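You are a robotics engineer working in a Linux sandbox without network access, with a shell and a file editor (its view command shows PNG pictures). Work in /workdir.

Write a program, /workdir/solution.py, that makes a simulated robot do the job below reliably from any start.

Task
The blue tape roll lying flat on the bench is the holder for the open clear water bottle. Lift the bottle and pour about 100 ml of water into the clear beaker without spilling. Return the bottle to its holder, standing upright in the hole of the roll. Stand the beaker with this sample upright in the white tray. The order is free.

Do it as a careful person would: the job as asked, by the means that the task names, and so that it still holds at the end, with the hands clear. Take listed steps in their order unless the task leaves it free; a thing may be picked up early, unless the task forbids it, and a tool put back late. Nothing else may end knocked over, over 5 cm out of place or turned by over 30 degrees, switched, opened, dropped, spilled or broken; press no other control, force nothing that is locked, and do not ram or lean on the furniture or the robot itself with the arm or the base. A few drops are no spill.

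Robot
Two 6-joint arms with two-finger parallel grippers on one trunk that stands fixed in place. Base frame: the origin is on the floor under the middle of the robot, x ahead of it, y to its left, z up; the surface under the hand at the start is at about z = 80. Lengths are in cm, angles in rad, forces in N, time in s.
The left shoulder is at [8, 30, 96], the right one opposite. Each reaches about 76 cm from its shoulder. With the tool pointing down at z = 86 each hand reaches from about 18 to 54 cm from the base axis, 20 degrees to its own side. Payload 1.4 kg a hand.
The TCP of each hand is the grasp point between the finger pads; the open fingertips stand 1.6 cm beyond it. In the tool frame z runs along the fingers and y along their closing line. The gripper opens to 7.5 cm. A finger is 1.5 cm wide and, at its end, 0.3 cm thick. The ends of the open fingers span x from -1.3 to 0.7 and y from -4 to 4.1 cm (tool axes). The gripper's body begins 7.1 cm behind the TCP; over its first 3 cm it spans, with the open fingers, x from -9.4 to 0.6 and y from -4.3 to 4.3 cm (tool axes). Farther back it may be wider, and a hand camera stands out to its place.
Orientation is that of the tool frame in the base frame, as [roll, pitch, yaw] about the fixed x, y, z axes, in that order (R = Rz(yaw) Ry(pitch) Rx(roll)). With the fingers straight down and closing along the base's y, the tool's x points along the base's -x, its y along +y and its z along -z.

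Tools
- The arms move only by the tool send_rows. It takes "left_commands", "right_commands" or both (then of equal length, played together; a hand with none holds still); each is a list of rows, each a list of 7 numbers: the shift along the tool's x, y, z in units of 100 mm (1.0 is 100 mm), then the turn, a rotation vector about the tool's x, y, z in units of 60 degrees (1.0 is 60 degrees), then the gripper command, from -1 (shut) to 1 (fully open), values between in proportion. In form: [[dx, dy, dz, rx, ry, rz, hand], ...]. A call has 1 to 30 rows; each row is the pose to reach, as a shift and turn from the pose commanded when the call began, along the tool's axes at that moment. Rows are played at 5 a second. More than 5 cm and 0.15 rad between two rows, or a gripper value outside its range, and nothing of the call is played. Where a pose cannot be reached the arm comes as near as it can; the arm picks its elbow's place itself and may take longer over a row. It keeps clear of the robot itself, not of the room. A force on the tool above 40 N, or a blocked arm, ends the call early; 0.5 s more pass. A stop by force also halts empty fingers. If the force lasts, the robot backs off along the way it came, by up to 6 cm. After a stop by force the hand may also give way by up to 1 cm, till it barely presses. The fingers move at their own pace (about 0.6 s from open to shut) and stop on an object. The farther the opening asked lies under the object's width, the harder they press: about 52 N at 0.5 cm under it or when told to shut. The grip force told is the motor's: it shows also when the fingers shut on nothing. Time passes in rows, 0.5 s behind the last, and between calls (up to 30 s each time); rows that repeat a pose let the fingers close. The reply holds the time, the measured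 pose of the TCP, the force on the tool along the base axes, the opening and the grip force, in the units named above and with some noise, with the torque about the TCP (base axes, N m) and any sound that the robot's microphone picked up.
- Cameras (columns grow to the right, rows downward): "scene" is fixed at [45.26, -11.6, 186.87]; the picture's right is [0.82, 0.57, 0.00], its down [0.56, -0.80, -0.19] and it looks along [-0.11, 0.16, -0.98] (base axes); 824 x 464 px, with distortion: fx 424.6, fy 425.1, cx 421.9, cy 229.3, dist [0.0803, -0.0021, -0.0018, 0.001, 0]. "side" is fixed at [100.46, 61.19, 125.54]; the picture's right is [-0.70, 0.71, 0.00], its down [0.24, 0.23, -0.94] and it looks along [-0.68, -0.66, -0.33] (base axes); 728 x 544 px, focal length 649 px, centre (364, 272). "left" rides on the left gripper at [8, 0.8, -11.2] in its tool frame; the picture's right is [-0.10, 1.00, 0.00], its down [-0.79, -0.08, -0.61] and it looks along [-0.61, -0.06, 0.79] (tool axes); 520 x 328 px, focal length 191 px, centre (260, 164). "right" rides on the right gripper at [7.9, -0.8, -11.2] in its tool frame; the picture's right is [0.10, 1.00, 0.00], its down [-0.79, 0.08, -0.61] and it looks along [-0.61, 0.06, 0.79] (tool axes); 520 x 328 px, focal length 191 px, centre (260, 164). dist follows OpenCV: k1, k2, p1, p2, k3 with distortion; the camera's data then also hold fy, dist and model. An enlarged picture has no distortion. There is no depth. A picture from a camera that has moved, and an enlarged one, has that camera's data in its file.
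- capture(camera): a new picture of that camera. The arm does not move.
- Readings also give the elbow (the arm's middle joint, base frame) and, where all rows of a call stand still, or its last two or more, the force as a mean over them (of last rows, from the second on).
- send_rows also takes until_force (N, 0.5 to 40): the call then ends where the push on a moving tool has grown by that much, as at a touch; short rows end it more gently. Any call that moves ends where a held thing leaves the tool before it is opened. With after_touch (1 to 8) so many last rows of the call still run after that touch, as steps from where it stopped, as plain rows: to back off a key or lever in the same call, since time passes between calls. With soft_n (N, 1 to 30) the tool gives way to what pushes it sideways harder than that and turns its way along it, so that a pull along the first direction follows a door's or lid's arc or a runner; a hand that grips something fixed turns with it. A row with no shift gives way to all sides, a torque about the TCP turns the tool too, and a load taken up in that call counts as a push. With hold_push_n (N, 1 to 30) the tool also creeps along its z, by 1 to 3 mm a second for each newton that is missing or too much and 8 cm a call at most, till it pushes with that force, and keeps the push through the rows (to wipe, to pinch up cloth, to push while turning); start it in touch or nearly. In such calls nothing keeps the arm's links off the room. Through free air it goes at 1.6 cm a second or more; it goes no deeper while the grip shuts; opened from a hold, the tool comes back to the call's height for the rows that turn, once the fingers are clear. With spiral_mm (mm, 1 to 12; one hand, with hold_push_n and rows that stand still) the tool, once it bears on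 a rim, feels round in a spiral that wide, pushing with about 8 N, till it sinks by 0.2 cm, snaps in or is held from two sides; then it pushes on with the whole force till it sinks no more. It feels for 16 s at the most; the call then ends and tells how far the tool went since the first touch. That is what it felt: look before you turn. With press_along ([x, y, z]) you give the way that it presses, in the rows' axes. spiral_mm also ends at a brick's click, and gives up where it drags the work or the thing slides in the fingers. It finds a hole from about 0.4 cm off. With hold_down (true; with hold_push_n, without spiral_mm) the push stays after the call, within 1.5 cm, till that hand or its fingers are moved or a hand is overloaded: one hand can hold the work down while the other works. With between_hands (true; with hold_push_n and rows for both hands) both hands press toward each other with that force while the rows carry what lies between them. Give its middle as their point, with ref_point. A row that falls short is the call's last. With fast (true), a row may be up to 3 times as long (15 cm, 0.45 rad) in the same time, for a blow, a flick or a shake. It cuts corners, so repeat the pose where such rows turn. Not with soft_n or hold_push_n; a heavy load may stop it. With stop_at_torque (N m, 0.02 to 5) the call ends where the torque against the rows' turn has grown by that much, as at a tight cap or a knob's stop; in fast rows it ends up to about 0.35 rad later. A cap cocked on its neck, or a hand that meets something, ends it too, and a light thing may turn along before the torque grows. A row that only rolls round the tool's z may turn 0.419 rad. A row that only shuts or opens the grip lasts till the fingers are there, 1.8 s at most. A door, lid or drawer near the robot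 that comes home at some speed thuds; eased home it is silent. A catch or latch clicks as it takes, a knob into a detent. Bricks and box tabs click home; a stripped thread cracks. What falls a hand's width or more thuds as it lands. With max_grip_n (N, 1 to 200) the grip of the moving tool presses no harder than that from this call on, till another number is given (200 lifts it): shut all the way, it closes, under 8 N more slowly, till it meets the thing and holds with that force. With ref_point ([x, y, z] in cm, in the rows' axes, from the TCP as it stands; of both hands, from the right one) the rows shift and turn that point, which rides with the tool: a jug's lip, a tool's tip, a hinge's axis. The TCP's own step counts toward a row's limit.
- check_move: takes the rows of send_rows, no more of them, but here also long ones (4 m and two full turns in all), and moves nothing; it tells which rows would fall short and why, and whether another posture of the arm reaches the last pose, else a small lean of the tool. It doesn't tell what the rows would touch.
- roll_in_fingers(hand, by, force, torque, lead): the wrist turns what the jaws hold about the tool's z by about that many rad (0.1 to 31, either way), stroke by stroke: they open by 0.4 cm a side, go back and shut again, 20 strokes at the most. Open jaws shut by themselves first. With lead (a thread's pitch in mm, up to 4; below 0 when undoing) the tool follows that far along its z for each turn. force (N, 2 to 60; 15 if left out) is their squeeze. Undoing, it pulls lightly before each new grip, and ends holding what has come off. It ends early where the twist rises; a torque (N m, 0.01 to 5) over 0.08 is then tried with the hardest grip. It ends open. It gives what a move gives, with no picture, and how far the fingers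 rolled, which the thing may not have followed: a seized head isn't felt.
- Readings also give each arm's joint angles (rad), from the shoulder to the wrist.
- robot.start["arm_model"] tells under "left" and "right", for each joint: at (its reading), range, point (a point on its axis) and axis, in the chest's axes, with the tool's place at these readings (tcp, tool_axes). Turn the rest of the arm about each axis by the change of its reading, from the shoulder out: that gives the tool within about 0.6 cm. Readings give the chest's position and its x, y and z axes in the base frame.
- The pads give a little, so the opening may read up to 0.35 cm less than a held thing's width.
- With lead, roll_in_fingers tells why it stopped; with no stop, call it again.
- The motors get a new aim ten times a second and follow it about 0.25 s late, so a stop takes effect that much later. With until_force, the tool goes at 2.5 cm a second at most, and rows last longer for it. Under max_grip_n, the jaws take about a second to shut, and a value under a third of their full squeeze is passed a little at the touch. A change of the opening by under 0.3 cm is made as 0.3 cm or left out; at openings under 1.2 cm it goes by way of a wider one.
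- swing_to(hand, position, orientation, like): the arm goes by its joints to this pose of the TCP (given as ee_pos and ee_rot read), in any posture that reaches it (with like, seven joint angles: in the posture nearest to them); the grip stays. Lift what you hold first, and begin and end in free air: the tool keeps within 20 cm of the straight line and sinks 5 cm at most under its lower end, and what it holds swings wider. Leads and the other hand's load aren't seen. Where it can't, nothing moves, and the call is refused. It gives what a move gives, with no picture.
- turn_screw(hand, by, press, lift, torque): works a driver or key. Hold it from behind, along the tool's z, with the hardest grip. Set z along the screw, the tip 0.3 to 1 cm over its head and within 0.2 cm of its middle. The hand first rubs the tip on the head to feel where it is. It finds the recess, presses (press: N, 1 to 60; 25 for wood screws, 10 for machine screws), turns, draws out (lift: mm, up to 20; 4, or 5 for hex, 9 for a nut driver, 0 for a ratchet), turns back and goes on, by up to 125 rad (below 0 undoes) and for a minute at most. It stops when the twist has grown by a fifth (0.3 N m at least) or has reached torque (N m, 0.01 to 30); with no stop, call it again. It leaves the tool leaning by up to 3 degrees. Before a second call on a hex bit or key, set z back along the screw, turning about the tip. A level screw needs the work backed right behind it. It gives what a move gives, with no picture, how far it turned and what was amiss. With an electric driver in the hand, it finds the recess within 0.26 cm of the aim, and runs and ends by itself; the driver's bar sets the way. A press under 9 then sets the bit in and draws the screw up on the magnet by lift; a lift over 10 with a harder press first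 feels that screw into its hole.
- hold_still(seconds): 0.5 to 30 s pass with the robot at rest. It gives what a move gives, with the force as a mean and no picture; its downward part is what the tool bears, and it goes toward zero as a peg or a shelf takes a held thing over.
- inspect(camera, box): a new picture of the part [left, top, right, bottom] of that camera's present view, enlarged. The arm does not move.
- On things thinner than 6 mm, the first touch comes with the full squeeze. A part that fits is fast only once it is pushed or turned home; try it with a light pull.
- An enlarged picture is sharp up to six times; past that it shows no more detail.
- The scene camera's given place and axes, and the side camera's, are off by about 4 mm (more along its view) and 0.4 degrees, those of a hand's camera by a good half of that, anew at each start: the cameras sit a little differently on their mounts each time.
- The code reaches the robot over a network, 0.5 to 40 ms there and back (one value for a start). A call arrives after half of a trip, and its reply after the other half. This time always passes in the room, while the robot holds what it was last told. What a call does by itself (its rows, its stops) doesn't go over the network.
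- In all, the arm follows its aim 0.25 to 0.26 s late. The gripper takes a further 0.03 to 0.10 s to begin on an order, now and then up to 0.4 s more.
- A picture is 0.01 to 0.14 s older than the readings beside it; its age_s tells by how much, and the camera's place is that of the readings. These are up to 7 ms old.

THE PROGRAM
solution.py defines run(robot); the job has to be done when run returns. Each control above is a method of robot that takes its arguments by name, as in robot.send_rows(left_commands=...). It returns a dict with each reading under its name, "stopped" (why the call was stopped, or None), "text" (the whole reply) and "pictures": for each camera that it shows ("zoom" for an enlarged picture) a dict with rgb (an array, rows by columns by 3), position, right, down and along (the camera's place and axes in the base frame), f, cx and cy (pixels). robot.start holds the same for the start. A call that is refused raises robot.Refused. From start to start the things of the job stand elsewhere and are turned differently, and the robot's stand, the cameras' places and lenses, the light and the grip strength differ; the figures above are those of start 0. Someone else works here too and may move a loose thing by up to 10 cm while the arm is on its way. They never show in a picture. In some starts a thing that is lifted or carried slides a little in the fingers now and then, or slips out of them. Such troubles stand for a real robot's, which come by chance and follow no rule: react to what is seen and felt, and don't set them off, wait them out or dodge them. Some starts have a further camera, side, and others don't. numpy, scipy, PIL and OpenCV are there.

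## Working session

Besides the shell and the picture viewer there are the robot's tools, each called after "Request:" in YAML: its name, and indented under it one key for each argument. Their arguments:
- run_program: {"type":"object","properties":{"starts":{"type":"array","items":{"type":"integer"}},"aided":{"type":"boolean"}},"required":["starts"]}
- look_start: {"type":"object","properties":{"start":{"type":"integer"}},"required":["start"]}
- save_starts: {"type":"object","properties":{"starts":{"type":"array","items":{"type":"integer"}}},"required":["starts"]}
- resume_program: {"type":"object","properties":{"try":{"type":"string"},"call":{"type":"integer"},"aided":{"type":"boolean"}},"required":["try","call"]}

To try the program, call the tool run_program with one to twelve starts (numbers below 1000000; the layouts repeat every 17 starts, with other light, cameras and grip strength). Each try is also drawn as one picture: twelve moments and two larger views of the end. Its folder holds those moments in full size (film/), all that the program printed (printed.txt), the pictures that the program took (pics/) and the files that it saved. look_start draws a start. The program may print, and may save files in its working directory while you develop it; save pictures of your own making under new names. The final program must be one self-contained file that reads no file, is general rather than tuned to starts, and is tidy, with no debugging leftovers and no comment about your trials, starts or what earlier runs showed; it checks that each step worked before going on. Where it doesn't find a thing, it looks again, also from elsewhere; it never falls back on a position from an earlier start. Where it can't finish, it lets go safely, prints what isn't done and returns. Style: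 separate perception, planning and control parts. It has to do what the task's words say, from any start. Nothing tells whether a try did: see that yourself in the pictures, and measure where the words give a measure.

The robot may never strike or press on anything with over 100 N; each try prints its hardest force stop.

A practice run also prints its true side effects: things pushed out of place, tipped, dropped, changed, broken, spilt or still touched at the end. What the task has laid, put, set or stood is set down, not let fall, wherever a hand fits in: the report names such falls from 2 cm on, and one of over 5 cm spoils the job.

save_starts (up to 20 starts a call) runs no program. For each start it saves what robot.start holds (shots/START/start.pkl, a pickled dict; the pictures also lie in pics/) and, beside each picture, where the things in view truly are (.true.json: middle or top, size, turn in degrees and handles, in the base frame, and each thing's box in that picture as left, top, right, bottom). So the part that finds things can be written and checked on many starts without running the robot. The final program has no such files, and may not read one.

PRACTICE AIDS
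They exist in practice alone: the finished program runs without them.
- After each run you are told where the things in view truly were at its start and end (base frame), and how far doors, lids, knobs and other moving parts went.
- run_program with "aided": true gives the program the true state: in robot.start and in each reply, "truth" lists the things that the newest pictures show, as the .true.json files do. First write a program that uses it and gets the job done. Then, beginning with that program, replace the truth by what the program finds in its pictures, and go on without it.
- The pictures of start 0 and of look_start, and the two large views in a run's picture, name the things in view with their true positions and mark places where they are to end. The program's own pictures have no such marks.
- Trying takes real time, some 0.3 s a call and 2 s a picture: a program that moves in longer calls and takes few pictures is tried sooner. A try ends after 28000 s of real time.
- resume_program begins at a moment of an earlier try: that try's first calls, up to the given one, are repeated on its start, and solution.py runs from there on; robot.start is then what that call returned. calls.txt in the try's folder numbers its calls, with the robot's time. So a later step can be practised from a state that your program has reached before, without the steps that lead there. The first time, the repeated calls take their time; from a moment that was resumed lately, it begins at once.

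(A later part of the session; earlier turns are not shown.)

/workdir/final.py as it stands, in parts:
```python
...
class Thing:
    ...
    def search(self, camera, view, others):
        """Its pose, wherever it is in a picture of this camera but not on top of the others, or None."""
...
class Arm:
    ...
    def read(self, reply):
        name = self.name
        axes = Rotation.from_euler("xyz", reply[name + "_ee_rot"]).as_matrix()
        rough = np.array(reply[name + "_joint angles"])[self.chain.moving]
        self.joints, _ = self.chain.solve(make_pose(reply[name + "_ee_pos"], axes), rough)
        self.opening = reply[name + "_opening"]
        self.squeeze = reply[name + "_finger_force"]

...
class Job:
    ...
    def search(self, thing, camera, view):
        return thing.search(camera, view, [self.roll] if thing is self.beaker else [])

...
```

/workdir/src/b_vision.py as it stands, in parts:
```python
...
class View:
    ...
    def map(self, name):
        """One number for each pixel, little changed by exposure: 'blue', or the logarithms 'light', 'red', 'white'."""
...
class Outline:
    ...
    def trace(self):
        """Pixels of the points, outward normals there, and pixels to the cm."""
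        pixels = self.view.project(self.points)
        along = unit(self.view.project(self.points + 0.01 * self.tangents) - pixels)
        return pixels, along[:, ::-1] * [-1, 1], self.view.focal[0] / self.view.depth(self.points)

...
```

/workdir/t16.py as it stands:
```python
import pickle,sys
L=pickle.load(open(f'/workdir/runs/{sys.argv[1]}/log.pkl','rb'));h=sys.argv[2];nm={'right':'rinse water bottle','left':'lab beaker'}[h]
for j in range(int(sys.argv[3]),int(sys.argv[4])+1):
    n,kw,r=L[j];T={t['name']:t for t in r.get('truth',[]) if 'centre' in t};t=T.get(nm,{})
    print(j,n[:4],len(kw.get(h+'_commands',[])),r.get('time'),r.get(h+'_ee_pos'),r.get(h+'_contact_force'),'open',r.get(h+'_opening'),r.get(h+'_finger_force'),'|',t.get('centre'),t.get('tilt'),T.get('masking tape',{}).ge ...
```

Request:
run_program:
  starts: [5,15,4,7,0,2,1,17]
  aided: true

```text
start 5: the program ran to its end; ended at 182 s after 166 calls; force stops 0; side effects: none; picture: runs/016_start5/film.png
truly, at the start (base frame, cm): rinse water bottle middle [58.0, -19.0, 88.4], turned 90.0 degrees; lab beaker middle [52.2, -4.9, 84.7], turned 83.0 degrees; masking tape middle [58.5, -19.0, 81.2], turned 90.0 degrees; weighing tray top [50.3, 19.3, 80.4], turned 45.0 degrees; weighing tray middle [50.3, 19.3, 81.7], turned 45.0 degrees; lid middle [55.0, -32.0, 80.8], turned 90.0 degrees; reset button middle [70.5, 20.5, 86.0], slid to -0.0 (shut 0.0, open 0.4); rework tray middle [72.0, -30.0, 81.1], turned 90.0 degrees; mode dial middle [73.0, 28.0, 86.4], turned to 0.0 degrees (shut 0.0, open 120.0); empty-socket board middle [72.0, -24.0, 81.0], turned 90.0 degrees; tester power switch middle [73.0, 34.8, 86.4], turned to 60.0 degrees (shut 0.0, open 60.0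); empty-socket board middle [72.0, -36.0, 81.0], turned 88.0 degrees; start button middle [70.5, 14.7, 86.0], slid to -0.0 (shut 0.0, open 0.4); print button middle [75.8, 45.7, 89.0], slid to -0.0 (shut 0.0, open 0.4); emergency stop button middle [77.0, 15.5, 87.8], slid to 0.0 (shut 0.0, open 0.8); plug-in relay middle [73.5, -9.5, 81.0], turned 90.0 degrees
truly, at the end (base frame, cm): rinse water bottle middle [58.1, -19.0, 88.4], turned 89.0 degrees; lab beaker middle [50.3, 19.3, 85.1], turned 110.0 degrees; masking tape middle [58.3, -19.1, 81.2], turned 90.0 degrees; weighing tray top [50.3, 19.3, 80.4], turned 45.0 degrees; lid middle [55.0, -32.0, 80.8], turned 90.0 degrees; weighing tray middle [50.3, 19.3, 81.7], turned 45.0 degrees
truly, parts that move: reset button slides from 0 (shut) to 4 (open) mm: -0 at the start, -0 to -0 on the way, -0 at the end; mode dial turns from 0 (shut) to 120 (open) degrees: 0 at the start, 0 to 0 on the way, 0 at the end; tester power switch turns from 0 (shut) to 60 (open) degrees: 60 at the start, 60 to 60 on the way, 60 at the end; start button slides from 0 (shut) to 4 (open) mm: -0 at the start, -0 to -0 on the way, -0 at the end; print button slides from 0 (shut) to 4 (open) mm: -0 at the start, -0 to -0 on the way, -0 at the end; emergency stop button slides from 0 (shut) to 8 (open) mm: 0 at the start, 0 to 0 on the way, 0 at the end; printer switch turns from 0 (shut) to 60 (open) degrees: 60 at the start, 60 to 60 on the way, 60 at the end
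Done, with 99 ml in the beaker.

start 15: the program ran to its end; ended at 228 s after 187 calls; force stops 0; side effects: none; picture: runs/016_start15/film.png
truly, at the start (base frame, cm): rinse water bottle middle [58.0, -19.0, 88.4], turned 90.0 degrees; lab beaker middle [45.6, -1.7, 84.7], turned 138.0 degrees; masking tape middle [58.5, -19.0, 81.2], turned 90.0 degrees; weighing tray top [57.1, 15.5, 80.4], turned 72.0 degrees; lid middle [55.0, -32.0, 80.8], turned 90.0 degrees; weighing tray middle [57.1, 15.5, 81.7], turned 72.0 degrees; reset button middle [70.5, 20.5, 86.0], slid to -0.0 (shut 0.0, open 0.4); rework tray middle [72.0, -30.0, 81.1], turned 90.0 degrees; empty-socket board middle [72.0, -24.0, 81.0], turned 90.0 degrees; empty-socket board middle [72.0, -36.0, 81.0], turned 88.0 degrees; mode dial middle [73.0, 28.0, 86.4], turned to 0.0 degrees (shut 0.0, open 120.0); tester power switch middle [73.0, 34.8, 86.4], turned to 60.0 degrees (shut 0.0, open 60.0); start button middle [70.5, 14.7, 86.0], slid to -0.0 (shut 0.0, open 0.4); print button middle [75.8, 45.7, 89.0], slid to -0.0 (shut 0.0, open 0.4); plug-in relay middle [73.5, -9.5, 81.0], turned 90.0 degrees; emergency stop button middle [77.0, 15.5, 87.8], slid to 0.0 (shut 0.0, open 0.8)
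truly, at the end (base frame, cm): rinse water bottle middle [58.5, -18.8, 88.4], turned 88.0 degrees; lab beaker middle [58.1, 15.1, 85.1], turned 155.0 degrees; masking tape middle [58.5, -19.0, 81.2], turned 90.0 degrees; weighing tray top [57.1, 15.5, 80.4], turned 72.0 degrees; lid middle [55.0, -32.0, 80.8], turned 90.0 degrees
truly, parts that move: reset button slides from 0 (shut) to 4 (open) mm: -0 at the start, -0 to -0 on the way, -0 at the end; mode dial turns from 0 (shut) to 120 (open) degrees: 0 at the start, 0 to 0 on the way, 0 at the end; tester power switch turns from 0 (shut) to 60 (open) degrees: 60 at the start, 60 to 60 on the way, 60 at the end; start button slides from 0 (shut) to 4 (open) mm: -0 at the start, -0 to -0 on the way, -0 at the end; print button slides from 0 (shut) to 4 (open) mm: -0 at the start, -0 to -0 on the way, -0 at the end; emergency stop button slides from 0 (shut) to 8 (open) mm: 0 at the start, 0 to 0 on the way, 0 at the end; printer switch turns from 0 (shut) to 60 (open) degrees: 60 at the start, 60 to 60 on the way, 60 at the end; grey nest probes slides from 0 (shut) to 2 (open) mm: 1.1 at the start, 1.1 to 1.1 on the way, 1.1 at the end
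Trouble: the left arm was stopped: stopped in row 6 (left hand): the held thing left the tool; the commanded pose is now the measured one
Done, with 99 ml in the beaker.

start 4: the program ran to its end; ended at 170 s after 131 calls; force stops 0; side effects: none; picture: runs/016_start4/film.png
truly, at the start (base frame, cm): rinse water bottle middle [43.0, -19.0, 88.4], turned 90.0 degrees; lab beaker middle [43.1, 2.8, 84.7], turned 54.0 degrees; masking tape middle [43.5, -19.0, 81.2], turned 90.0 degrees; weighing tray top [42.1, 23.1, 80.4], turned 17.0 degrees; lid middle [40.0, -32.0, 80.8], turned 90.0 degrees; weighing tray middle [42.1, 23.1, 81.7], turned 17.0 degrees; mode dial middle [58.0, 28.0, 86.4], turned to 0.0 degrees (shut 0.0, open 120.0); reset button middle [55.5, 20.5, 86.0], slid to -0.0 (shut 0.0, open 0.4); tester power switch middle [58.0, 34.8, 86.4], turned to 60.0 degrees (shut 0.0, open 60.0); rework tray middle [57.0, -30.0, 81.1], turned 90.0 degrees; empty-socket board middle [57.0, -24.0, 81.0], turned 90.0 degrees; empty-socket board middle [57.0, -36.0, 81.0], turned 88.0 degrees; start button middle [55.5, 14.7, 86.0], slid to -0.0 (shut 0.0, open 0.4); print button middle [60.8, 45.7, 89.0], slid to -0.0 (shut 0.0, open 0.4); emergency stop button middle [62.0, 15.5, 87.8], slid to 0.0 (shut 0.0, open 0.8); plug-in relay middle [58.5, -9.5, 81.0], turned 90.0 degrees
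truly, at the end (base frame, cm): rinse water bottle middle [43.5, -18.9, 88.4], turned 91.0 degrees; lab beaker middle [42.4, 22.9, 85.1], turned 42.0 degrees; masking tape middle [43.1, -19.1, 81.2], turned 90.0 degrees; weighing tray top [42.1, 23.1, 80.4], turned 17.0 degrees; lid middle [40.0, -32.0, 80.8], turned 90.0 degrees; weighing tray middle [42.1, 23.1, 81.7], turned 17.0 degrees; tester power switch middle [58.0, 34.8, 86.4], turned to 60.0 degrees (shut 0.0, open 60.0); mode dial middle [58.0, 28.0, 86.4], turned to 0.0 degrees (shut 0.0, open 120.0); empty-socket board middle [57.0, -36.0, 81.0], turned 88.0 degrees; print button middle [60.8, 45.7, 89.0], slid to -0.0 (shut 0.0, open 0.4); reset button middle [55.5, 20.5, 86.0], slid to -0.0 (shut 0.0, open 0.4); rework tray middle [57.0, -30.0, 81.1], turned 90.0 degrees; printer switch middle [61.6, 51.5, 89.5], turned to 60.0 degrees (shut 0.0, open 60.0); empty-socket board middle [57.0, -24.0, 81.0], turned 90.0 degrees; start button middle [55.5, 14.7, 86.0], slid to -0.0 (shut 0.0, open 0.4); pass tray middle [57.0, -59.0, 81.1], turned 90.0 degrees
truly, parts that move: mode dial turns from 0 (shut) to 120 (open) degrees: 0 at the start, 0 to 0 on the way, 0 at the end; reset button slides from 0 (shut) to 4 (open) mm: -0 at the start, -0 to -0 on the way, -0 at the end; tester power switch turns from 0 (shut) to 60 (open) degrees: 60 at the start, 60 to 60 on the way, 60 at the end; start button slides from 0 (shut) to 4 (open) mm: -0 at the start, -0 to -0 on the way, -0 at the end; print button slides from 0 (shut) to 4 (open) mm: -0 at the start, -0 to -0 on the way, -0 at the end; emergency stop button slides from 0 (shut) to 8 (open) mm: 0 at the start, 0 to 0 on the way, 0 at the end;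 printer switch turns from 0 (shut) to 60 (open) degrees: 60 at the start, 60 to 60 on the way, 60 at the end; outer clamp bar turns from 0 (shut) to 88 (open) degrees: 0 at the start, 0 to 0 on the way, 0 at the end
Done, with 105 ml in the beaker.

start 7: the program ran to its end; ended at 181 s after 148 calls; force stops 0; side effects: none; picture: runs/016_start7/film.png
truly, at the start (base frame, cm): rinse water bottle middle [58.0, -19.0, 88.4], turned 90.0 degrees; lab beaker middle [45.8, 3.5, 84.7], turned 59.0 degrees; masking tape middle [58.5, -19.0, 81.2], turned 90.0 degrees; weighing tray top [52.5, 26.7, 80.4], turned 153.0 degrees; weighing tray middle [52.5, 26.7, 81.7], turned 153.0 degrees; lid middle [55.0, -32.0, 80.8], turned 90.0 degrees; reset button middle [70.5, 20.5, 86.0], slid to -0.0 (shut 0.0, open 0.4); rework tray middle [72.0, -30.0, 81.1], turned 90.0 degrees; mode dial middle [73.0, 28.0, 86.4], turned to 0.0 degrees (shut 0.0, open 120.0); empty-socket board middle [72.0, -24.0, 81.0], turned 90.0 degrees; tester power switch middle [73.0, 34.8, 86.4], turned to 60.0 degrees (shut 0.0, open 60.0); empty-socket board middle [72.0, -36.0, 81.0], turned 88.0 degrees; start button middle [70.5, 14.7, 86.0], slid to -0.0 (shut 0.0, open 0.4); print button middle [75.8, 45.7, 89.0], slid to -0.0 (shut 0.0, open 0.4); emergency stop button middle [77.0, 15.5, 87.8], slid to 0.0 (shut 0.0, open 0.8); plug-in relay middle [73.5, -9.5, 81.0], turned 90.0 degrees
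truly, at the end (base frame, cm): rinse water bottle middle [58.3, -18.9, 88.4], turned 86.0 degrees; lab beaker middle [52.5, 26.3, 85.1], turned 130.0 degrees; masking tape middle [58.4, -19.0, 81.2], turned 90.0 degrees; weighing tray top [52.5, 26.7, 80.4], turned 153.0 degrees; weighing tray middle [52.5, 26.7, 81.7], turned 153.0 degrees; lid middle [55.0, -32.0, 80.8], turned 90.0 degrees
truly, parts that move: reset button slides from 0 (shut) to 4 (open) mm: -0 at the start, -0 to -0 on the way, -0 at the end; mode dial turns from 0 (shut) to 120 (open) degrees: 0 at the start, 0 to 0 on the way, 0 at the end; tester power switch turns from 0 (shut) to 60 (open) degrees: 60 at the start, 60 to 60 on the way, 60 at the end; start button slides from 0 (shut) to 4 (open) mm: -0 at the start, -0 to -0 on the way, -0 at the end; print button slides from 0 (shut) to 4 (open) mm: -0 at the start, -0 to -0 on the way, -0 at the end; emergency stop button slides from 0 (shut) to 8 (open) mm: 0 at the start, 0 to 0 on the way, 0 at the end; printer switch turns from 0 (shut) to 60 (open) degrees: 60 at the start, 60 to 60 on the way, 60 at the end; outer clamp bar turns from 0 (shut) to 88 (open) degrees: 0 at the start, 0 to 0 on the way, 0 at the end
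Done, with 106 ml in the beaker.

start 0: the program ran to its end; ended at 223 s after 175 calls; force stops 0; side effects: none; picture: runs/016_start0/film.png
truly, at the start (base frame, cm): rinse water bottle middle [58.0, -19.0, 88.4], turned 90.0 degrees; lab beaker middle [44.6, -1.1, 84.7], turned -160.0 degrees; masking tape middle [58.5, -19.0, 81.2], turned 90.0 degrees; weighing tray top [51.1, 27.9, 80.4], turned 143.0 degrees; weighing tray middle [51.1, 27.9, 81.7], turned 143.0 degrees; lid middle [55.0, -32.0, 80.8], turned 90.0 degrees; reset button middle [70.5, 20.5, 86.0], slid to -0.0 (shut 0.0, open 0.4); rework tray middle [72.0, -30.0, 81.1], turned 90.0 degrees; mode dial middle [73.0, 28.0, 86.4], turned to 0.0 degrees (shut 0.0, open 120.0); empty-socket board middle [72.0, -24.0, 81.0], turned 90.0 degrees; tester power switch middle [73.0, 34.8, 86.4], turned to 60.0 degrees (shut 0.0, open 60.0); empty-socket board middle [72.0, -36.0, 81.0], turned 88.0 degrees; start button middle [70.5, 14.7, 86.0], slid to -0.0 (shut 0.0, open 0.4); print button middle [75.8, 45.7, 89.0], slid to -0.0 (shut 0.0, open 0.4); emergency stop button middle [77.0, 15.5, 87.8], slid to 0.0 (shut 0.0, open 0.8); plug-in relay middle [73.5, -9.5, 81.0], turned 90.0 degrees
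truly, at the end (base frame, cm): rinse water bottle middle [58.2, -18.6, 88.4], turned 86.0 degrees; lab beaker middle [52.4, 27.2, 85.1], turned -133.0 degrees; masking tape middle [58.2, -18.7, 81.2], turned 90.0 degrees; weighing tray top [51.1, 27.9, 80.4], turned 143.0 degrees; weighing tray middle [51.1, 27.9, 81.7], turned 143.0 degrees; lid middle [55.0, -32.0, 80.8], turned 90.0 degrees
truly, parts that move: reset button slides from 0 (shut) to 4 (open) mm: -0 at the start, -0 to -0 on the way, -0 at the end; mode dial turns from 0 (shut) to 120 (open) degrees: 0 at the start, 0 to 0 on the way, 0 at the end; tester power switch turns from 0 (shut) to 60 (open) degrees: 60 at the start, 60 to 60 on the way, 60 at the end; start button slides from 0 (shut) to 4 (open) mm: -0 at the start, -0 to -0 on the way, -0 at the end; print button slides from 0 (shut) to 4 (open) mm: -0 at the start, -0 to -0 on the way, -0 at the end; emergency stop button slides from 0 (shut) to 8 (open) mm: 0 at the start, 0 to 0 on the way, 0 at the end; printer switch turns from 0 (shut) to 60 (open) degrees: 60 at the start, 60 to 60 on the way, 60 at the end
Trouble: the bottle slid in the fingers
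Done, with 103 ml in the beaker.

start 2: the program ran to its end; ended at 214 s after 168 calls; force stops 0; side effects: none; picture: runs/016_start2/film.png
truly, at the start (base frame, cm): rinse water bottle middle [48.0, -24.0, 88.4], turned 90.0 degrees; lab beaker middle [43.6, -2.8, 84.7], turned 55.0 degrees; masking tape middle [48.5, -24.0, 81.2], turned 90.0 degrees; weighing tray top [43.7, 24.7, 80.4], turned -128.0 degrees; weighing tray middle [43.7, 24.7, 81.7], turned -128.0 degrees; lid middle [45.0, -37.0, 80.8], turned 90.0 degrees; tester power switch middle [63.0, 29.8, 86.4], turned to 60.0 degrees (shut 0.0, open 60.0); mode dial middle [63.0, 23.0, 86.4], turned to 0.0 degrees (shut 0.0, open 120.0); reset button middle [60.5, 15.5, 86.0], slid to -0.0 (shut 0.0, open 0.4); print button middle [65.8, 40.7, 89.0], slid to -0.0 (shut 0.0, open 0.4); start button middle [60.5, 9.7, 86.0], slid to -0.0 (shut 0.0, open 0.4); printer switch middle [66.6, 46.5, 89.5], turned to 60.0 degrees (shut 0.0, open 60.0); empty-socket board middle [62.0, -29.0, 81.0], turned 90.0 degrees; rework tray middle [62.0, -35.0, 81.1], turned 90.0 degrees; emergency stop button middle [67.0, 10.5, 87.8], slid to 0.0 (shut 0.0, open 0.8); empty-socket board middle [62.0, -41.0, 81.0], turned 88.0 degrees
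truly, at the end (base frame, cm): rinse water bottle middle [47.7, -24.1, 88.4], turned 90.0 degrees; lab beaker middle [44.3, 24.6, 85.1], turned 117.0 degrees; masking tape middle [47.7, -24.2, 81.2], turned 89.0 degrees; weighing tray top [43.7, 24.7, 80.4], turned -128.0 degrees; lid middle [45.0, -37.0, 80.8], turned 90.0 degrees; weighing tray middle [43.7, 24.7, 81.7], turned -128.0 degrees
truly, parts that move: tester power switch turns from 0 (shut) to 60 (open) degrees: 60 at the start, 60 to 60 on the way, 60 at the end; mode dial turns from 0 (shut) to 120 (open) degrees: 0 at the start, 0 to 0 on the way, 0 at the end; reset button slides from 0 (shut) to 4 (open) mm: -0 at the start, -0 to -0 on the way, -0 at the end; print button slides from 0 (shut) to 4 (open) mm: -0 at the start, -0 to -0 on the way, -0 at the end; start button slides from 0 (shut) to 4 (open) mm: -0 at the start, -0 to -0 on the way, -0 at the end; printer switch turns from 0 (shut) to 60 (open) degrees: 60 at the start, 60 to 60 on the way, 60 at the end; emergency stop button slides from 0 (shut) to 8 (open) mm: 0 at the start, 0 to 0 on the way, 0 at the end; bench scale tare button slides from 0 (shut) to 2 (open) mm: -0 at the start, -0 to -0 on the way, -0 at the end
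Trouble: the bottle slid in the fingers
Done, with 104 ml in the beaker.

start 1: the program ran to its end; ended at 197 s after 157 calls; force stops 0; side effects: none; picture: runs/016_start1/film.png
truly, at the start (base frame, cm): rinse water bottle middle [58.0, -19.0, 88.4], turned 90.0 degrees; lab beaker middle [44.9, 0.1, 84.7], turned 67.0 degrees; masking tape middle [58.5, -19.0, 81.2], turned 90.0 degrees; weighing tray top [52.4, 28.9, 80.4], turned 69.0 degrees; weighing tray middle [52.4, 28.9, 81.7], turned 69.0 degrees; lid middle [55.0, -32.0, 80.8], turned 90.0 degrees; reset button middle [70.5, 20.5, 86.0], slid to -0.0 (shut 0.0, open 0.4); mode dial middle [73.0, 28.0, 86.4], turned to 0.0 degrees (shut 0.0, open 120.0); rework tray middle [72.0, -30.0, 81.1], turned 90.0 degrees; tester power switch middle [73.0, 34.8, 86.4], turned to 60.0 degrees (shut 0.0, open 60.0); empty-socket board middle [72.0, -24.0, 81.0], turned 90.0 degrees; empty-socket board middle [72.0, -36.0, 81.0], turned 88.0 degrees; start button middle [70.5, 14.7, 86.0], slid to -0.0 (shut 0.0, open 0.4); print button middle [75.8, 45.7, 89.0], slid to -0.0 (shut 0.0, open 0.4); emergency stop button middle [77.0, 15.5, 87.8], slid to 0.0 (shut 0.0, open 0.8); plug-in relay middle [73.5, -9.5, 81.0], turned 90.0 degrees
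truly, at the end (base frame, cm): rinse water bottle middle [57.9, -19.3, 88.4], turned 90.0 degrees; lab beaker middle [53.0, 28.7, 85.1], turned 126.0 degrees; masking tape middle [58.2, -19.1, 81.2], turned 90.0 degrees; weighing tray top [52.4, 28.9, 80.4], turned 69.0 degrees; weighing tray middle [52.4, 28.9, 81.7], turned 69.0 degrees; lid middle [55.0, -32.0, 80.8], turned 90.0 degrees
truly, parts that move: reset button slides from 0 (shut) to 4 (open) mm: -0 at the start, -0 to -0 on the way, -0 at the end; mode dial turns from 0 (shut) to 120 (open) degrees: 0 at the start, 0 to 0 on the way, 0 at the end; tester power switch turns from 0 (shut) to 60 (open) degrees: 60 at the start, 60 to 60 on the way, 60 at the end; start button slides from 0 (shut) to 4 (open) mm: -0 at the start, -0 to -0 on the way, -0 at the end; print button slides from 0 (shut) to 4 (open) mm: -0 at the start, -0 to -0 on the way, -0 at the end; emergency stop button slides from 0 (shut) to 8 (open) mm: 0 at the start, 0 to 0 on the way, 0 at the end; printer switch turns from 0 (shut) to 60 (open) degrees: 60 at the start, 60 to 60 on the way, 60 at the end; bench scale tare button slides from 0 (shut) to 2 (open) mm: -0 at the start, -0 to -0 on the way, -0 at the end
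Done, with 104 ml in the beaker.

start 17: the program ran to its end; ended at 172 s after 136 calls; force stops 0; side effects: none; picture: runs/016_start17/film.png
truly, at the start (base frame, cm): rinse water bottle middle [58.0, -19.0, 88.4], turned 90.0 degrees; lab beaker middle [44.6, -1.1, 84.7], turned -160.0 degrees; masking tape middle [58.5, -19.0, 81.2], turned 90.0 degrees; weighing tray top [51.1, 27.9, 80.4], turned 143.0 degrees; weighing tray middle [51.1, 27.9, 81.7], turned 143.0 degrees; lid middle [55.0, -32.0, 80.8], turned 90.0 degrees; reset button middle [70.5, 20.5, 86.0], slid to -0.0 (shut 0.0, open 0.4); rework tray middle [72.0, -30.0, 81.1], turned 90.0 degrees; mode dial middle [73.0, 28.0, 86.4], turned to 0.0 degrees (shut 0.0, open 120.0); empty-socket board middle [72.0, -24.0, 81.0], turned 90.0 degrees; tester power switch middle [73.0, 34.8, 86.4], turned to 60.0 degrees (shut 0.0, open 60.0); empty-socket board middle [72.0, -36.0, 81.0], turned 88.0 degrees; start button middle [70.5, 14.7, 86.0], slid to -0.0 (shut 0.0, open 0.4); print button middle [75.8, 45.7, 89.0], slid to -0.0 (shut 0.0, open 0.4); emergency stop button middle [77.0, 15.5, 87.8], slid to 0.0 (shut 0.0, open 0.8); plug-in relay middle [73.5, -9.5, 81.0], turned 90.0 degrees
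truly, at the end (base frame, cm): rinse water bottle middle [58.6, -19.0, 88.4], turned 90.0 degrees; lab beaker middle [51.9, 27.9, 85.1], turned -130.0 degrees; masking tape middle [58.5, -19.0, 81.2], turned 90.0 degrees; weighing tray top [51.1, 27.9, 80.4], turned 143.0 degrees; weighing tray middle [51.1, 27.9, 81.7], turned 143.0 degrees; lid middle [55.0, -32.0, 80.8], turned 90.0 degrees
truly, parts that move: reset button slides from 0 (shut) to 4 (open) mm: -0 at the start, -0 to -0 on the way, -0 at the end; mode dial turns from 0 (shut) to 120 (open) degrees: 0 at the start, 0 to 0 on the way, 0 at the end; tester power switch turns from 0 (shut) to 60 (open) degrees: 60 at the start, 60 to 60 on the way, 60 at the end; start button slides from 0 (shut) to 4 (open) mm: -0 at the start, -0 to -0 on the way, -0 at the end; print button slides from 0 (shut) to 4 (open) mm: -0 at the start, -0 to -0 on the way, -0 at the end; emergency stop button slides from 0 (shut) to 8 (open) mm: 0 at the start, 0 to 0 on the way, 0 at the end; printer switch turns from 0 (shut) to 60 (open) degrees: 60 at the start, 60 to 60 on the way, 60 at the end; acrylic lid turns from 0 (shut) to 80 (open) degrees: -0 at the start, -0 to -0 on the way, -0 at the end
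Done, with 102 ml in the beaker.
```

```bash
cd /workdir; cat > brief.py <<'EOF'
import re,sys,glob,os
for r in sorted(glob.glob(f'/workdir/runs/{sys.argv[1]}_start*'),key=lambda r:int(r.split('start')[1])):
    if not os.path.exists(r+'/trace.txt'): continue
    print('==',os.path.basename(r),open(r+'/printed.txt').read().strip().split('\n')[-1])
    for l in open(r+'/trace.txt'):
        l=re.sub(' +',' ',l.strip());show=any(k in l for k in ('MOVED','TROUBLE','TEXT','False'))
        m=re.search(r'hold \w+ foot \[([^\]]*)\] \[([^\]]*)\]',l)
        if m:
            f=[float(v) for v in m[1].split()];a=[float(v) for v in m[2].split()]
            t=re.search(r'([-+.\d]+)\] tilt ([\d.]+)/(\d+)',l)
            show=max(map(abs,f))>0.5 or max(map(abs,a))>2.5 or (t and (abs(float(t[1]))>0.6 or abs(float(t[2])-float(t[3]))>3.5)) or not any(f)
        m=re.search(r'touch \w+ ([-\d.]+)',l)
        if m:
            t=re.search(r'tilt ([\d.]+)/(\d+)',l);show=abs(float(m[1]))>0.5 or (t and float(t[2])>2)
        m=re.search(r'grip \w+ -1 ([\d.]+)',l)
        if m: show=not 6.4<float(m[1])<7.15
        if show: print('  ',l[:135])
EOF
python3 brief.py 016; python3 t16.py 016_start15 left 112 135 | grep send | cut -c1-170
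```

```text
== 016_start0 Done, with 103 ml in the beaker.
   [32] hold bottle foot [-0.98 0.14 -2.98] [-1.01 3.52 -0. ] W 2.7 open 6.51 vs[+0.44 -0.12 +0.56] tilt 1.0/0
   [34] touch right 0.54 vs[+0.49 -0.21 +0.53] tilt 1.3/1
   [35] TROUBLE the bottle slid in the fingers
   [110] hold bottle foot [ 0.1 0.03 -0.97] [ 0.18 -1.17 -0. ] W 1.99 open 6.51 vs[+0.02 -0.51 -0.02] tilt 1.3/1
   [149] hold beaker foot [-0.58 0.1 0.21] [0.22 2.52 0. ] W 2.11 open 6.91 vs[-0.50 -0.15 +0.37] tilt 1.9/1
== 016_start1 Done, with 104 ml in the beaker.
   [81] hold bottle foot [-0.04 0.01 -2.04] [ 0.08 0.19 -0. ] W 1.45 open 6.51 vs[+0.01 +0.03 -2.24] tilt 0.3/0
   [99] touch right -2.15 vs[+0.01 +0.13 -2.15] tilt 1.1/1
== 016_start2 Done, with 104 ml in the beaker.
   [35] hold bottle foot [ 0.03 -0.02 -2.02] [-0.16 0.06 0. ] W 2.71 open 6.59 vs[+0.39 +0.22 -1.92] tilt 0.6/0
   [39] touch right -2.04 vs[+0.46 +0.31 -2.04] tilt 0.8/1
   [40] TROUBLE the bottle slid in the fingers
== 016_start4 Done, with 105 ml in the beaker.
   [76] hold bottle foot [ 0.53 -0.03 -0.49] [-0.15 -4.03 -0.02] W 1.75 open 6.5 vs[+0.46 +0.19 -0.00] tilt 4.3/5
== 016_start5 Done, with 99 ml in the beaker.
== 016_start7 Done, with 106 ml in the beaker.
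   [139] touch left -0.15 vs[-0.84 +0.36 -0.31] tilt 0.4/3
== 016_start15 Done, with 99 ml in the beaker.
   [84] hold bottle foot [0.62 0.01 0.1 ] [ 0.14 -0.83 0.05] W 1.29 open 6.5 vs[-0.68 -0.64 +0.01] tilt 1.3/1
   [129] hold beaker foot [-0.74 0.02 0.18] [0.06 3.55 0.02] W 2.07 open 6.9 vs[-0.55 +0.08 +0.26] tilt 3.5/0
   [130] TROUBLE the left arm was stopped: stopped in row 6 (left hand): the held thing left the tool; the commanded pose is now the measu
   [159] hold beaker foot [-0.77 -0.01 0.22] [ 0.06 3.48 -0.01] W 2.07 open 6.82 vs[-0.69 -0.01 +0.35] tilt 3.4/0
== 016_start17 Done, with 102 ml in the beaker.
113 send 4 142.1 [43.72, 0.66, 85.66] [-4.7, 4.8, 1.7] open 7.5 0.2 | [45.6, -1.7, 84.7] 0  [] 
115 send 1 142.8 [43.85, 0.48, 85.77] [-2.6, 3.6, 1.5] open 7.5 0.1 | [45.6, -1.7, 84.7] 0  [] 
116 send 1 143.6 [43.8, 0.39, 85.75] [0.0, 1.6, 0.0] open 7.5 0.1 | [45.6, -1.7, 84.7] 0  [] 
117 send 1 144.3 [43.81, 0.41, 85.72] [-1.4, 1.7, 0.9] open 7.5 0.0 | [45.6, -1.7, 84.7] 0  [] 
119 send 1 145.0 [43.82, 0.5, 85.53] [-1.1, 0.7, -1.5] open 7.5 0.1 | [45.6, -1.7, 84.7] 0  [] 
120 send 1 145.8 [43.76, 0.23, 85.65] [-1.0, 2.5, -0.1] open 7.5 0.0 | [45.6, -1.7, 84.7] 0  [] 
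121 send 1 146.5 [43.89, 0.47, 85.6] [-2.4, 1.7, 0.0] open 7.5 0.0 | [45.6, -1.7, 84.7] 0  [] 
122 send 1 147.2 [43.91, 0.36, 85.67] [1.7, -1.9, -1.9] open 7.5 0.2 | [45.6, -1.7, 84.7] 0  [] 
125 send 8 149.4 [46.67, -1.78, 85.65] [-5.3, 4.3, 0.6] open 7.5 0.1 | [45.6, -1.7, 84.7] 0  [] 
126 send 7 151.9 [46.73, -1.72, 85.67] [-3.0, 1.7, 0.7] open 6.9 22.0 | [45.5, -1.9, 84.7] 0  [] 
127 send 6 153.6 [46.78, -1.65, 85.86] [-0.5, 0.1, -4.5] open 6.9 22.0 | [45.5, -1.8, 84.8] 0  [] 
128 send 4 155.0 [46.64, -1.84, 87.57] [-1.9, 2.4, -3.4] open 6.9 22.9 | [45.5, -1.8, 86.6] 0  [] 
130 send 6 157.9 [47.15, -2.29, 90.75] [2.7, -2.5, 0.0] open 4.52 0.0 | [45.3, -2.0, 84.7] 0  [] stopped in row 6 (left hand): the held thing left the tool; the commanded
131 send 0 158.6 [47.16, -2.27, 90.74] [0.9, -0.9, -0.2] open 2.92 0.1 | [45.3, -2.0, 84.7] 0  [] 
132 send 7 160.9 [47.14, -2.29, 90.73] [-1.0, 0.1, 0.2] open 7.5 0.0 | [45.3, -2.0, 84.7] 0  [] 
133 send 30 167.5 [30.69, 30.3, 100.36] [1.5, -2.0, 0.6] open 7.5 0.1 | [45.3, -2.0, 84.7] 0  [] 
134 send 12 170.4 [26.89, 39.64, 100.33] [-2.1, -0.9, -2.6] open 7.5 0.0 | [45.3, -2.0, 84.7] 0  [] 
```

```bash
cd /workdir && cat mk.sh && wc -l src/*.py && cat src/a_geometry.py src/b_vision.py
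```

```text
#!/bin/bash
cd /workdir; cat src/[a-f]_*.py > final.py
if [ "$1" = final ]; then cp final.py solution.py; else cat final.py harness.py > solution.py; fi
python3 -c "import ast;ast.parse(open('/workdir/solution.py').read())" && wc -l final.py
  141 src/a_geometry.py
  223 src/b_vision.py
  225 src/c_things.py
  223 src/d_arm.py
  144 src/e_plan.py
  328 src/f_job.py
 1284 total
"""Pour 100 ml from the bottle into the beaker, put the bottle back in its roll, stand the beaker in the tray.

Lengths are in cm, angles in rad, forces in N and volumes in ml. A pose is a 4 x 4 matrix.
"""
import copy
from dataclasses import dataclass

import cv2
import numpy as np
from scipy import ndimage
from scipy.spatial.transform import Rotation

# ======================================================================================================
# The things of the job, and geometry
# ======================================================================================================

SAMPLE_ML = 100.0
BENCH_Z = 80.0
WORK_AREA = ((22.0, 74.0), (-45.0, 48.0))           # x and y: what the hands can reach of the bench

ROLL_RADIUS, ROLL_CORE_RADIUS, ROLL_HOLE_RADIUS, ROLL_HEIGHT = 5.6, 4.1, 3.8, 2.5
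BOTTLE_RADIUS, BOTTLE_HEIGHT, BOTTLE_SHOULDER, MOUTH_RADIUS = 3.4, 16.8, 11.8, 1.35
SHOULDER_SLOPE = 0.68                               # by how much the bottle narrows for each cm above its shoulder
HEEL_RADIUS, HEEL_HEIGHT = 3.2, 0.28                # the outline of the bottle's rounded foot
COLLAR_RADIUS, COLLAR_HEIGHT = 1.55, 15.05          # the blue ring on the bottle's neck
BEAKER_RADIUS, BEAKER_BORE, BEAKER_HEIGHT = 3.4, 3.22, 9.5
BEAKER_ML_A_CM = 33.4                               # by its graduation
RIM_RADIUS, RIM_HEIGHT = 3.43, 9.45                 # the dark line of the beaker's glass bead
TRAY_HALF, TRAY_HEIGHT, TRAY_FLOOR = np.array([6.75, 5.75]), 3.5, 0.4

UP = np.array([0.0, 0.0, 1.0])
deg = np.radians


class Trouble(Exception):
    """A step could not be done."""


def unit(v):
    return v / (np.linalg.norm(v, axis=-1, keepdims=True) + 1e-12)


def turn(vector):
    return Rotation.from_rotvec(vector).as_matrix()


def turn_vector(matrix):
    return Rotation.from_matrix(matrix).as_rotvec()


def make_pose(position=(0, 0, 0), axes=np.eye(3)):
    pose = np.eye(4)
    pose[:3, :3], pose[:3, 3] = axes, position
    return pose


def inverse(pose):
    return make_pose(-pose[:3, :3].T @ pose[:3, 3], pose[:3, :3].T)


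def apply(pose, points):
    return np.asarray(points, float) @ pose[:3, :3].T + pose[:3, 3]


def shifted(pose, shift):
    return make_pose(pose[:3, 3] + shift, pose[:3, :3])


def between(a, b, share):
    axes = a[:3, :3] @ turn(share * turn_vector(a[:3, :3].T @ b[:3, :3]))
    return make_pose(a[:3, 3] + share * (b[:3, 3] - a[:3, 3]), axes)


def distance(a, b):
    return float(np.linalg.norm(np.asarray(a) - np.asarray(b)))


def separation(a, b):
    """How far two poses are apart, with a turn counted as the way of a point 25 cm out."""
    return max(distance(a[:3, 3], b[:3, 3]), 25 * np.linalg.norm(turn_vector(a[:3, :3].T @ b[:3, :3])))


def heading(angle):
    return np.array([np.cos(angle), np.sin(angle), 0.0])


def bearing(vector):
    return float(np.arctan2(vector[1], vector[0]))


def spot(xy, height=0.0):
    """The point at a height over a place on the bench."""
    return np.array([xy[0], xy[1], BENCH_Z + height])


def attitude(yaw, pitch, roll=0.0):
    """Tool axes with the fingers heading along yaw, dipped by pitch, and the hand's camera underneath."""
    z = heading(yaw) * np.cos(pitch) - UP * np.sin(pitch)
    y = heading(yaw + np.pi / 2)
    return np.column_stack([np.cross(y, z), y, z]) @ turn(roll * UP)


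class Chain:
    """Kinematics of one arm in the base frame, over the joints that move."""

    def __init__(self, model, chest):
        self.moving = [i for i, axis in enumerate(model["axis"]) if np.linalg.norm(axis) > 0.5]
        self.rest = np.array(model["at"])[self.moving]
        self.low, self.high = np.array(model["range"])[self.moving].T
        self.points = apply(chest, np.array(model["point"])[self.moving])
        self.axes = unit(np.array(model["axis"])[self.moving] @ chest[:3, :3].T)
        axes = Rotation.from_matrix(np.array(model["tool_axes"]).T).as_matrix()
        self.tool = chest @ make_pose(model["tcp"], axes)

    def layout(self, joints):
        """The tool's pose, and a point on each joint's axis with its direction."""
        carried, points, axes = np.eye(4), [], []
        for point, axis, spin in zip(self.points, self.axes, turn(self.axes * (joints - self.rest)[:, None])):
            points.append(apply(carried, point))
            axes.append(carried[:3, :3] @ axis)
            carried = carried @ make_pose(point - spin @ point, spin)
        return carried @ self.tool, np.array(points), np.array(axes)

    def pose(self, joints):
        return self.layout(joints)[0]

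    def solve(self, goal, joints):
        """Joint angles for a pose, near the given ones, and by how much they miss it."""
        for _ in range(40):
            pose, points, axes = self.layout(joints)
            error = np.r_[goal[:3, 3] - pose[:3, 3], 20 * turn_vector(goal[:3, :3] @ pose[:3, :3].T)]
            if np.linalg.norm(error) < 0.002:
                break
            slope = np.vstack([np.cross(axes, pose[:3, 3] - points).T, 20 * axes.T])
            step = np.linalg.solve(slope.T @ slope + 0.5 * np.eye(len(joints)), slope.T @ error)
            joints = np.clip(joints + step / max(1, abs(step).max() / 0.3), self.low, self.high)
        return joints, float(np.linalg.norm(error))

    def room(self, joints):
        """How far the joints are from their nearest end."""
        return float(np.minimum(joints - self.low, self.high - joints).min())


# ======================================================================================================
# Perception: pictures, and fitting the outlines of known shapes to them
# ======================================================================================================

WAYS = 36       # directions that a search tells apart


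class View:
    """A picture with its camera."""

    def __init__(self, picture):
        self.rgb = np.asarray(picture["rgb"])
        axes = np.column_stack([picture["right"], picture["down"], picture["along"]])
        self.pose = make_pose(picture["position"], Rotation.from_matrix(axes).as_matrix())
        self.focal = np.array([picture["f"], picture.get("fy") or picture["f"]], float)
        self.middle = np.array([picture["cx"], picture["cy"]]) - 0.5
        self.bend = picture.get("dist")
        self.size = np.array(self.rgb.shape[1::-1])
        self._maps = {}

    @property
    def eye(self):
        return self.pose[:3, 3]

    def placed(self, pose):
        """The same picture, taken to be seen from another pose."""
        other = copy.copy(self)
        other.pose = pose
        return other

    def depth(self, points):
        return np.maximum((points - self.eye) @ self.pose[:3, 2], 1.0)

    def project(self, points):
        flat = ((points - self.eye) @ self.pose[:3, :2]) / self.depth(points)[..., None]
        if self.bend is not None:
            k1, k2, p1, p2, k3 = self.bend
            x, y = flat[..., 0], flat[..., 1]
            r2 = np.minimum(x * x + y * y, 4.0)
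            swell = 1 + r2 * (k1 + r2 * (k2 + r2 * k3))
            flat = np.stack([x * swell + 2 * p1 * x * y + p2 * (r2 + 2 * x * x),
                             y * swell + 2 * p2 * x * y + p1 * (r2 + 2 * y * y)], -1)
        return self.middle + self.focal * flat

    def map(self, name):
        """One number for each pixel, little changed by exposure: 'blue', or the logarithms 'light', 'red', 'white'."""
        if name not in self._maps:
            red, green, blue = cv2.split(cv2.GaussianBlur(self.rgb.astype(np.float32), (0, 0), 0.6))
            total = red + green + blue + 40
            if name == "light":
                self._maps[name] = np.log(total)
            elif name == "red":
                self._maps[name] = np.log((2 * red + 20) / (green + blue + 20))
            elif name == "blue":
                self._maps[name] = (blue - (red + green) / 2) / total
            else:
                least, most = np.min([red, green, blue], 0), np.max([red, green, blue], 0)
                self._maps[name] = np.log(np.maximum(2 * least - most, 0) + 60)
        return self._maps[name]

    def sample(self, name, pixels):
        """The map's values at these pixels; NaN outside the picture."""
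        return ndimage.map_coordinates(self.map(name), [pixels[..., 1], pixels[..., 0]], order=1, cval=np.nan)

    def shows(self, points):
        pixels = self.project(points)
        return ((pixels > 5) & (pixels < self.size - 6)).all(-1)

    def box_round(self, points):
        """The part of the picture that holds these points, for enlarging."""
        pixels = self.project(points)
        low = np.clip(pixels.min(0) - 3, 0, self.size - 30)
        return [int(v) for v in (*low, *np.clip(pixels.max(0) + 4, low + 30, self.size))]


class Camera:
    """Takes the pictures of one of the robot's cameras."""

    def __init__(self, robot, name):
        self.robot, self.name = robot, name
        self.lens = View(robot.start["pictures"][name])

    def look(self, points=None, pose=None):
        """A new picture; with points, enlarged round them as they show from this pose or from the camera's first."""
        if points is None:
            return View(self.robot.capture(camera=self.name)["pictures"][self.name])
        box = (self.lens if pose is None else self.lens.placed(pose)).box_round(points)
        return View(self.robot.inspect(camera=self.name, box=box)["pictures"]["zoom"])


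@dataclass
class Outline:
    """Points of a shape that show in a view as a step or as a thin line in one of its maps."""
    view: View
    points: np.ndarray
    tangents: np.ndarray    # seen in the picture, the shape's inside is to the right of them
    map: str
    kind: str               # 'high inside', 'low inside', 'step', 'high line', 'low line' or 'line'
    contrast: float         # the least that counts
    blur: float = 0.05      # cm

    def trace(self):
        """Pixels of the points, outward normals there, and pixels to the cm."""
        pixels = self.view.project(self.points)
        along = unit(self.view.project(self.points + 0.01 * self.tangents) - pixels)
        return pixels, along[:, ::-1] * [-1, 1], self.view.focal[0] / self.view.depth(self.points)

    def response(self, reach):
        """Offsets (cm) along the normals, and how well the picture fits at each of them for each point."""
        pixels, normals, scale = self.trace()
        blur = max(self.blur, 0.8 / np.median(scale))
        step = blur / 2
        count = int(np.ceil(reach / step)) + 6
        offsets = np.arange(-count, count + 1) * step
        values = self.view.sample(self.map, pixels[:, None] + offsets[:, None] * (normals * scale[:, None])[:, None])
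        fall = -5 * ndimage.gaussian_filter1d(values, 2, order=1, mode="nearest", truncate=3)[:, 5:-5]
        ridge = 10 * np.diff(ndimage.gaussian_filter1d(-values, 2, mode="nearest", truncate=3), 2)[:, 4:-4]
        return offsets[5:-5], np.nan_to_num(self.match(fall, ridge))

    def match(self, fall, ridge):
        """How strongly it shows where the map falls outward by so much and stands out by so much."""
        polarity = {"high": np.positive, "low": np.negative}.get(self.kind.split()[0], np.abs)
        return polarity(ridge) - 0.7 * abs(fall) if "line" in self.kind else polarity(fall)

    def answers(self, plane, blur):
        """How well it fits (0 to 1) at each cell of a plane of map values, for each of the ways its normal may point."""
        blur = max(blur, 1.0)
        dx, dy = np.gradient(ndimage.gaussian_filter(plane, blur))
        (dxx, dxy), dyy = np.gradient(dx), np.gradient(dy, axis=1)
        answers = [self.match(-2.5 * blur * (c * dx + s * dy), -3 * blur ** 2 * (c * c * dxx + 2 * c * s * dxy + s * s * dyy))
                   for c, s, _ in map(heading, np.arange(WAYS) * 2 * np.pi / WAYS)]
        return np.clip(np.nan_to_num(answers) / (1.5 * self.contrast), 0, 1).astype(np.float32)

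    def measure(self, reach):
        """How far out (cm) the outline truly lies at each point, and whether it was seen there."""
        offsets, answer = self.response(reach)
        rows = np.arange(len(answer))
        tops = (answer[:, 1:-1] >= answer[:, :-2]) & (answer[:, 1:-1] >= answer[:, 2:])
        merit = tops * np.minimum(answer[:, 1:-1], 5 * self.contrast + 0.1 * answer[:, 1:-1])
        best = 1 + np.argmax(merit * (1 - 0.4 * (offsets[1:-1] / offsets[-1]) ** 2), 1)
        before, peak, after = (answer[rows, best + i] for i in (-1, 0, 1))
        fine = np.clip(0.5 * (before - after) / np.minimum(before - 2 * peak + after, -1e-9), -1, 1)
        return offsets[best] + fine * (offsets[1] - offsets[0]), (peak > self.contrast) & tops[rows, best - 1]


@dataclass
class Fit:
    values: np.ndarray
    spread: np.ndarray      # covariance
    seen: list              # for each outline, the share of its points in the picture that lie on it


def fit_outlines(outlines, prior, spread, reach, start=None):
    """Adjust the parameters of outlines(values), from a Gaussian prior, in searches that narrow from reach (cm)."""
    values = np.array(prior if start is None else start, float)
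    stiffness = np.linalg.inv(spread)
    for reach in np.geomspace(reach, 0.2, 5):
        now = outlines(values)
        pixels, normals, scale = (np.concatenate(part) for part in zip(*(o.trace() for o in now)))
        offset, seen = (np.concatenate(part) for part in zip(*(o.measure(reach) for o in now)))
        noise = np.concatenate([np.full(len(o.points), 0.05 + 0.7 * o.blur) for o in now])
        slope = np.column_stack([((all_pixels(outlines(values + 1e-4 * e)) - pixels) * normals).sum(1) / scale / 1e-4
                                 for e in np.eye(len(values))])
        step, miss = np.zeros(len(values)), offset
        for tolerance in np.geomspace(reach, reach / 5, 8):
            weight = seen / (1 + (miss / np.maximum(tolerance, 0.7 * noise)) ** 2) ** 2 / noise ** 2
            firmness = slope.T @ (slope * weight[:, None]) + stiffness
            step = np.linalg.solve(firmness, slope.T @ (weight * offset) + stiffness @ (prior - values))
            miss = offset - slope @ step
        values = values + step
    good = np.split(seen & (abs(miss) < noise), np.cumsum([len(o.points) for o in now])[:-1])
    shares = [g.sum() / max(o.view.shows(o.points).sum(), len(g) / 3) for g, o in zip(good, now)]
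    return Fit(values, np.linalg.inv(firmness), shares)


def all_pixels(outlines):
    return np.concatenate([outline.view.project(outline.points) for outline in outlines])


def best_shifts(outlines, reach, count):
    """The shifts in the picture (pixels) that lay the outlines best on it, within so many cm at the shapes."""
    view, cell = outlines[0].view, max(1, int(0.1 * np.median(outlines[0].trace()[2])))
    half = int(reach * np.median(outlines[0].trace()[2]) / cell) + 1
    score = np.zeros((2 * half + 1,) * 2)
    for outline in outlines:
        pixels, normals, scale = outline.trace()
        answers = outline.answers(view.map(outline.map)[::cell, ::cell].T, outline.blur * np.median(scale) / cell)
        answers = np.pad(answers, ((0, 0), (2 * half, 2 * half), (2 * half, 2 * half)))
        for (i, j), normal in zip(np.rint(pixels / cell).astype(int) + half, normals):
            patch = answers[way_index(normal), max(i, 0):i + 2 * half + 1, max(j, 0):j + 2 * half + 1]
            score += patch if patch.shape == score.shape else 0
    return [cell * (np.array(peak) - half) for peak in peaks(score, count, 6)]


def way_index(direction):
    return round(bearing(direction) * WAYS / (2 * np.pi)) % WAYS


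def peaks(score, count, apart):
    """The cells with the highest values, each so many cells from the others."""
    score, found = score.copy(), []
    for _ in range(count):
        i, j = np.unravel_index(np.argmax(score), score.shape)
        score[max(i - apart, 0):i + apart + 1, max(j - apart, 0):j + apart + 1] = -1
        found.append((i, j))
    return found


def fit_widely(outlines, prior, spread, reach, leading=1):
    """Fit outlines that may lie far from the prior: start from the shifts that suit the leading ones best."""
    def centre(values):
        return all_pixels(outlines(values)[:leading]).mean(0)

    fits = [fit_outlines(outlines, prior, spread, min(reach, 0.8))]
    for shift in best_shifts(outlines(prior)[:leading], reach, 3) if reach > 0.8 else ():
        start, goal = np.array(prior, float), centre(prior) + shift
        for _ in range(3):
            slope = np.column_stack([(centre(start + 1e-4 * e) - centre(start)) / 1e-4 for e in np.eye(len(start))])
            start += spread @ slope.T @ np.linalg.solve(slope @ spread @ slope.T, goal - centre(start))
        fits.append(fit_outlines(outlines, prior, spread, np.clip(reach / 5, 0.5, 1.2), start))
    return max(fits, key=lambda fit: sum(fit.seen) + sum(fit.seen[:leading]))
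```

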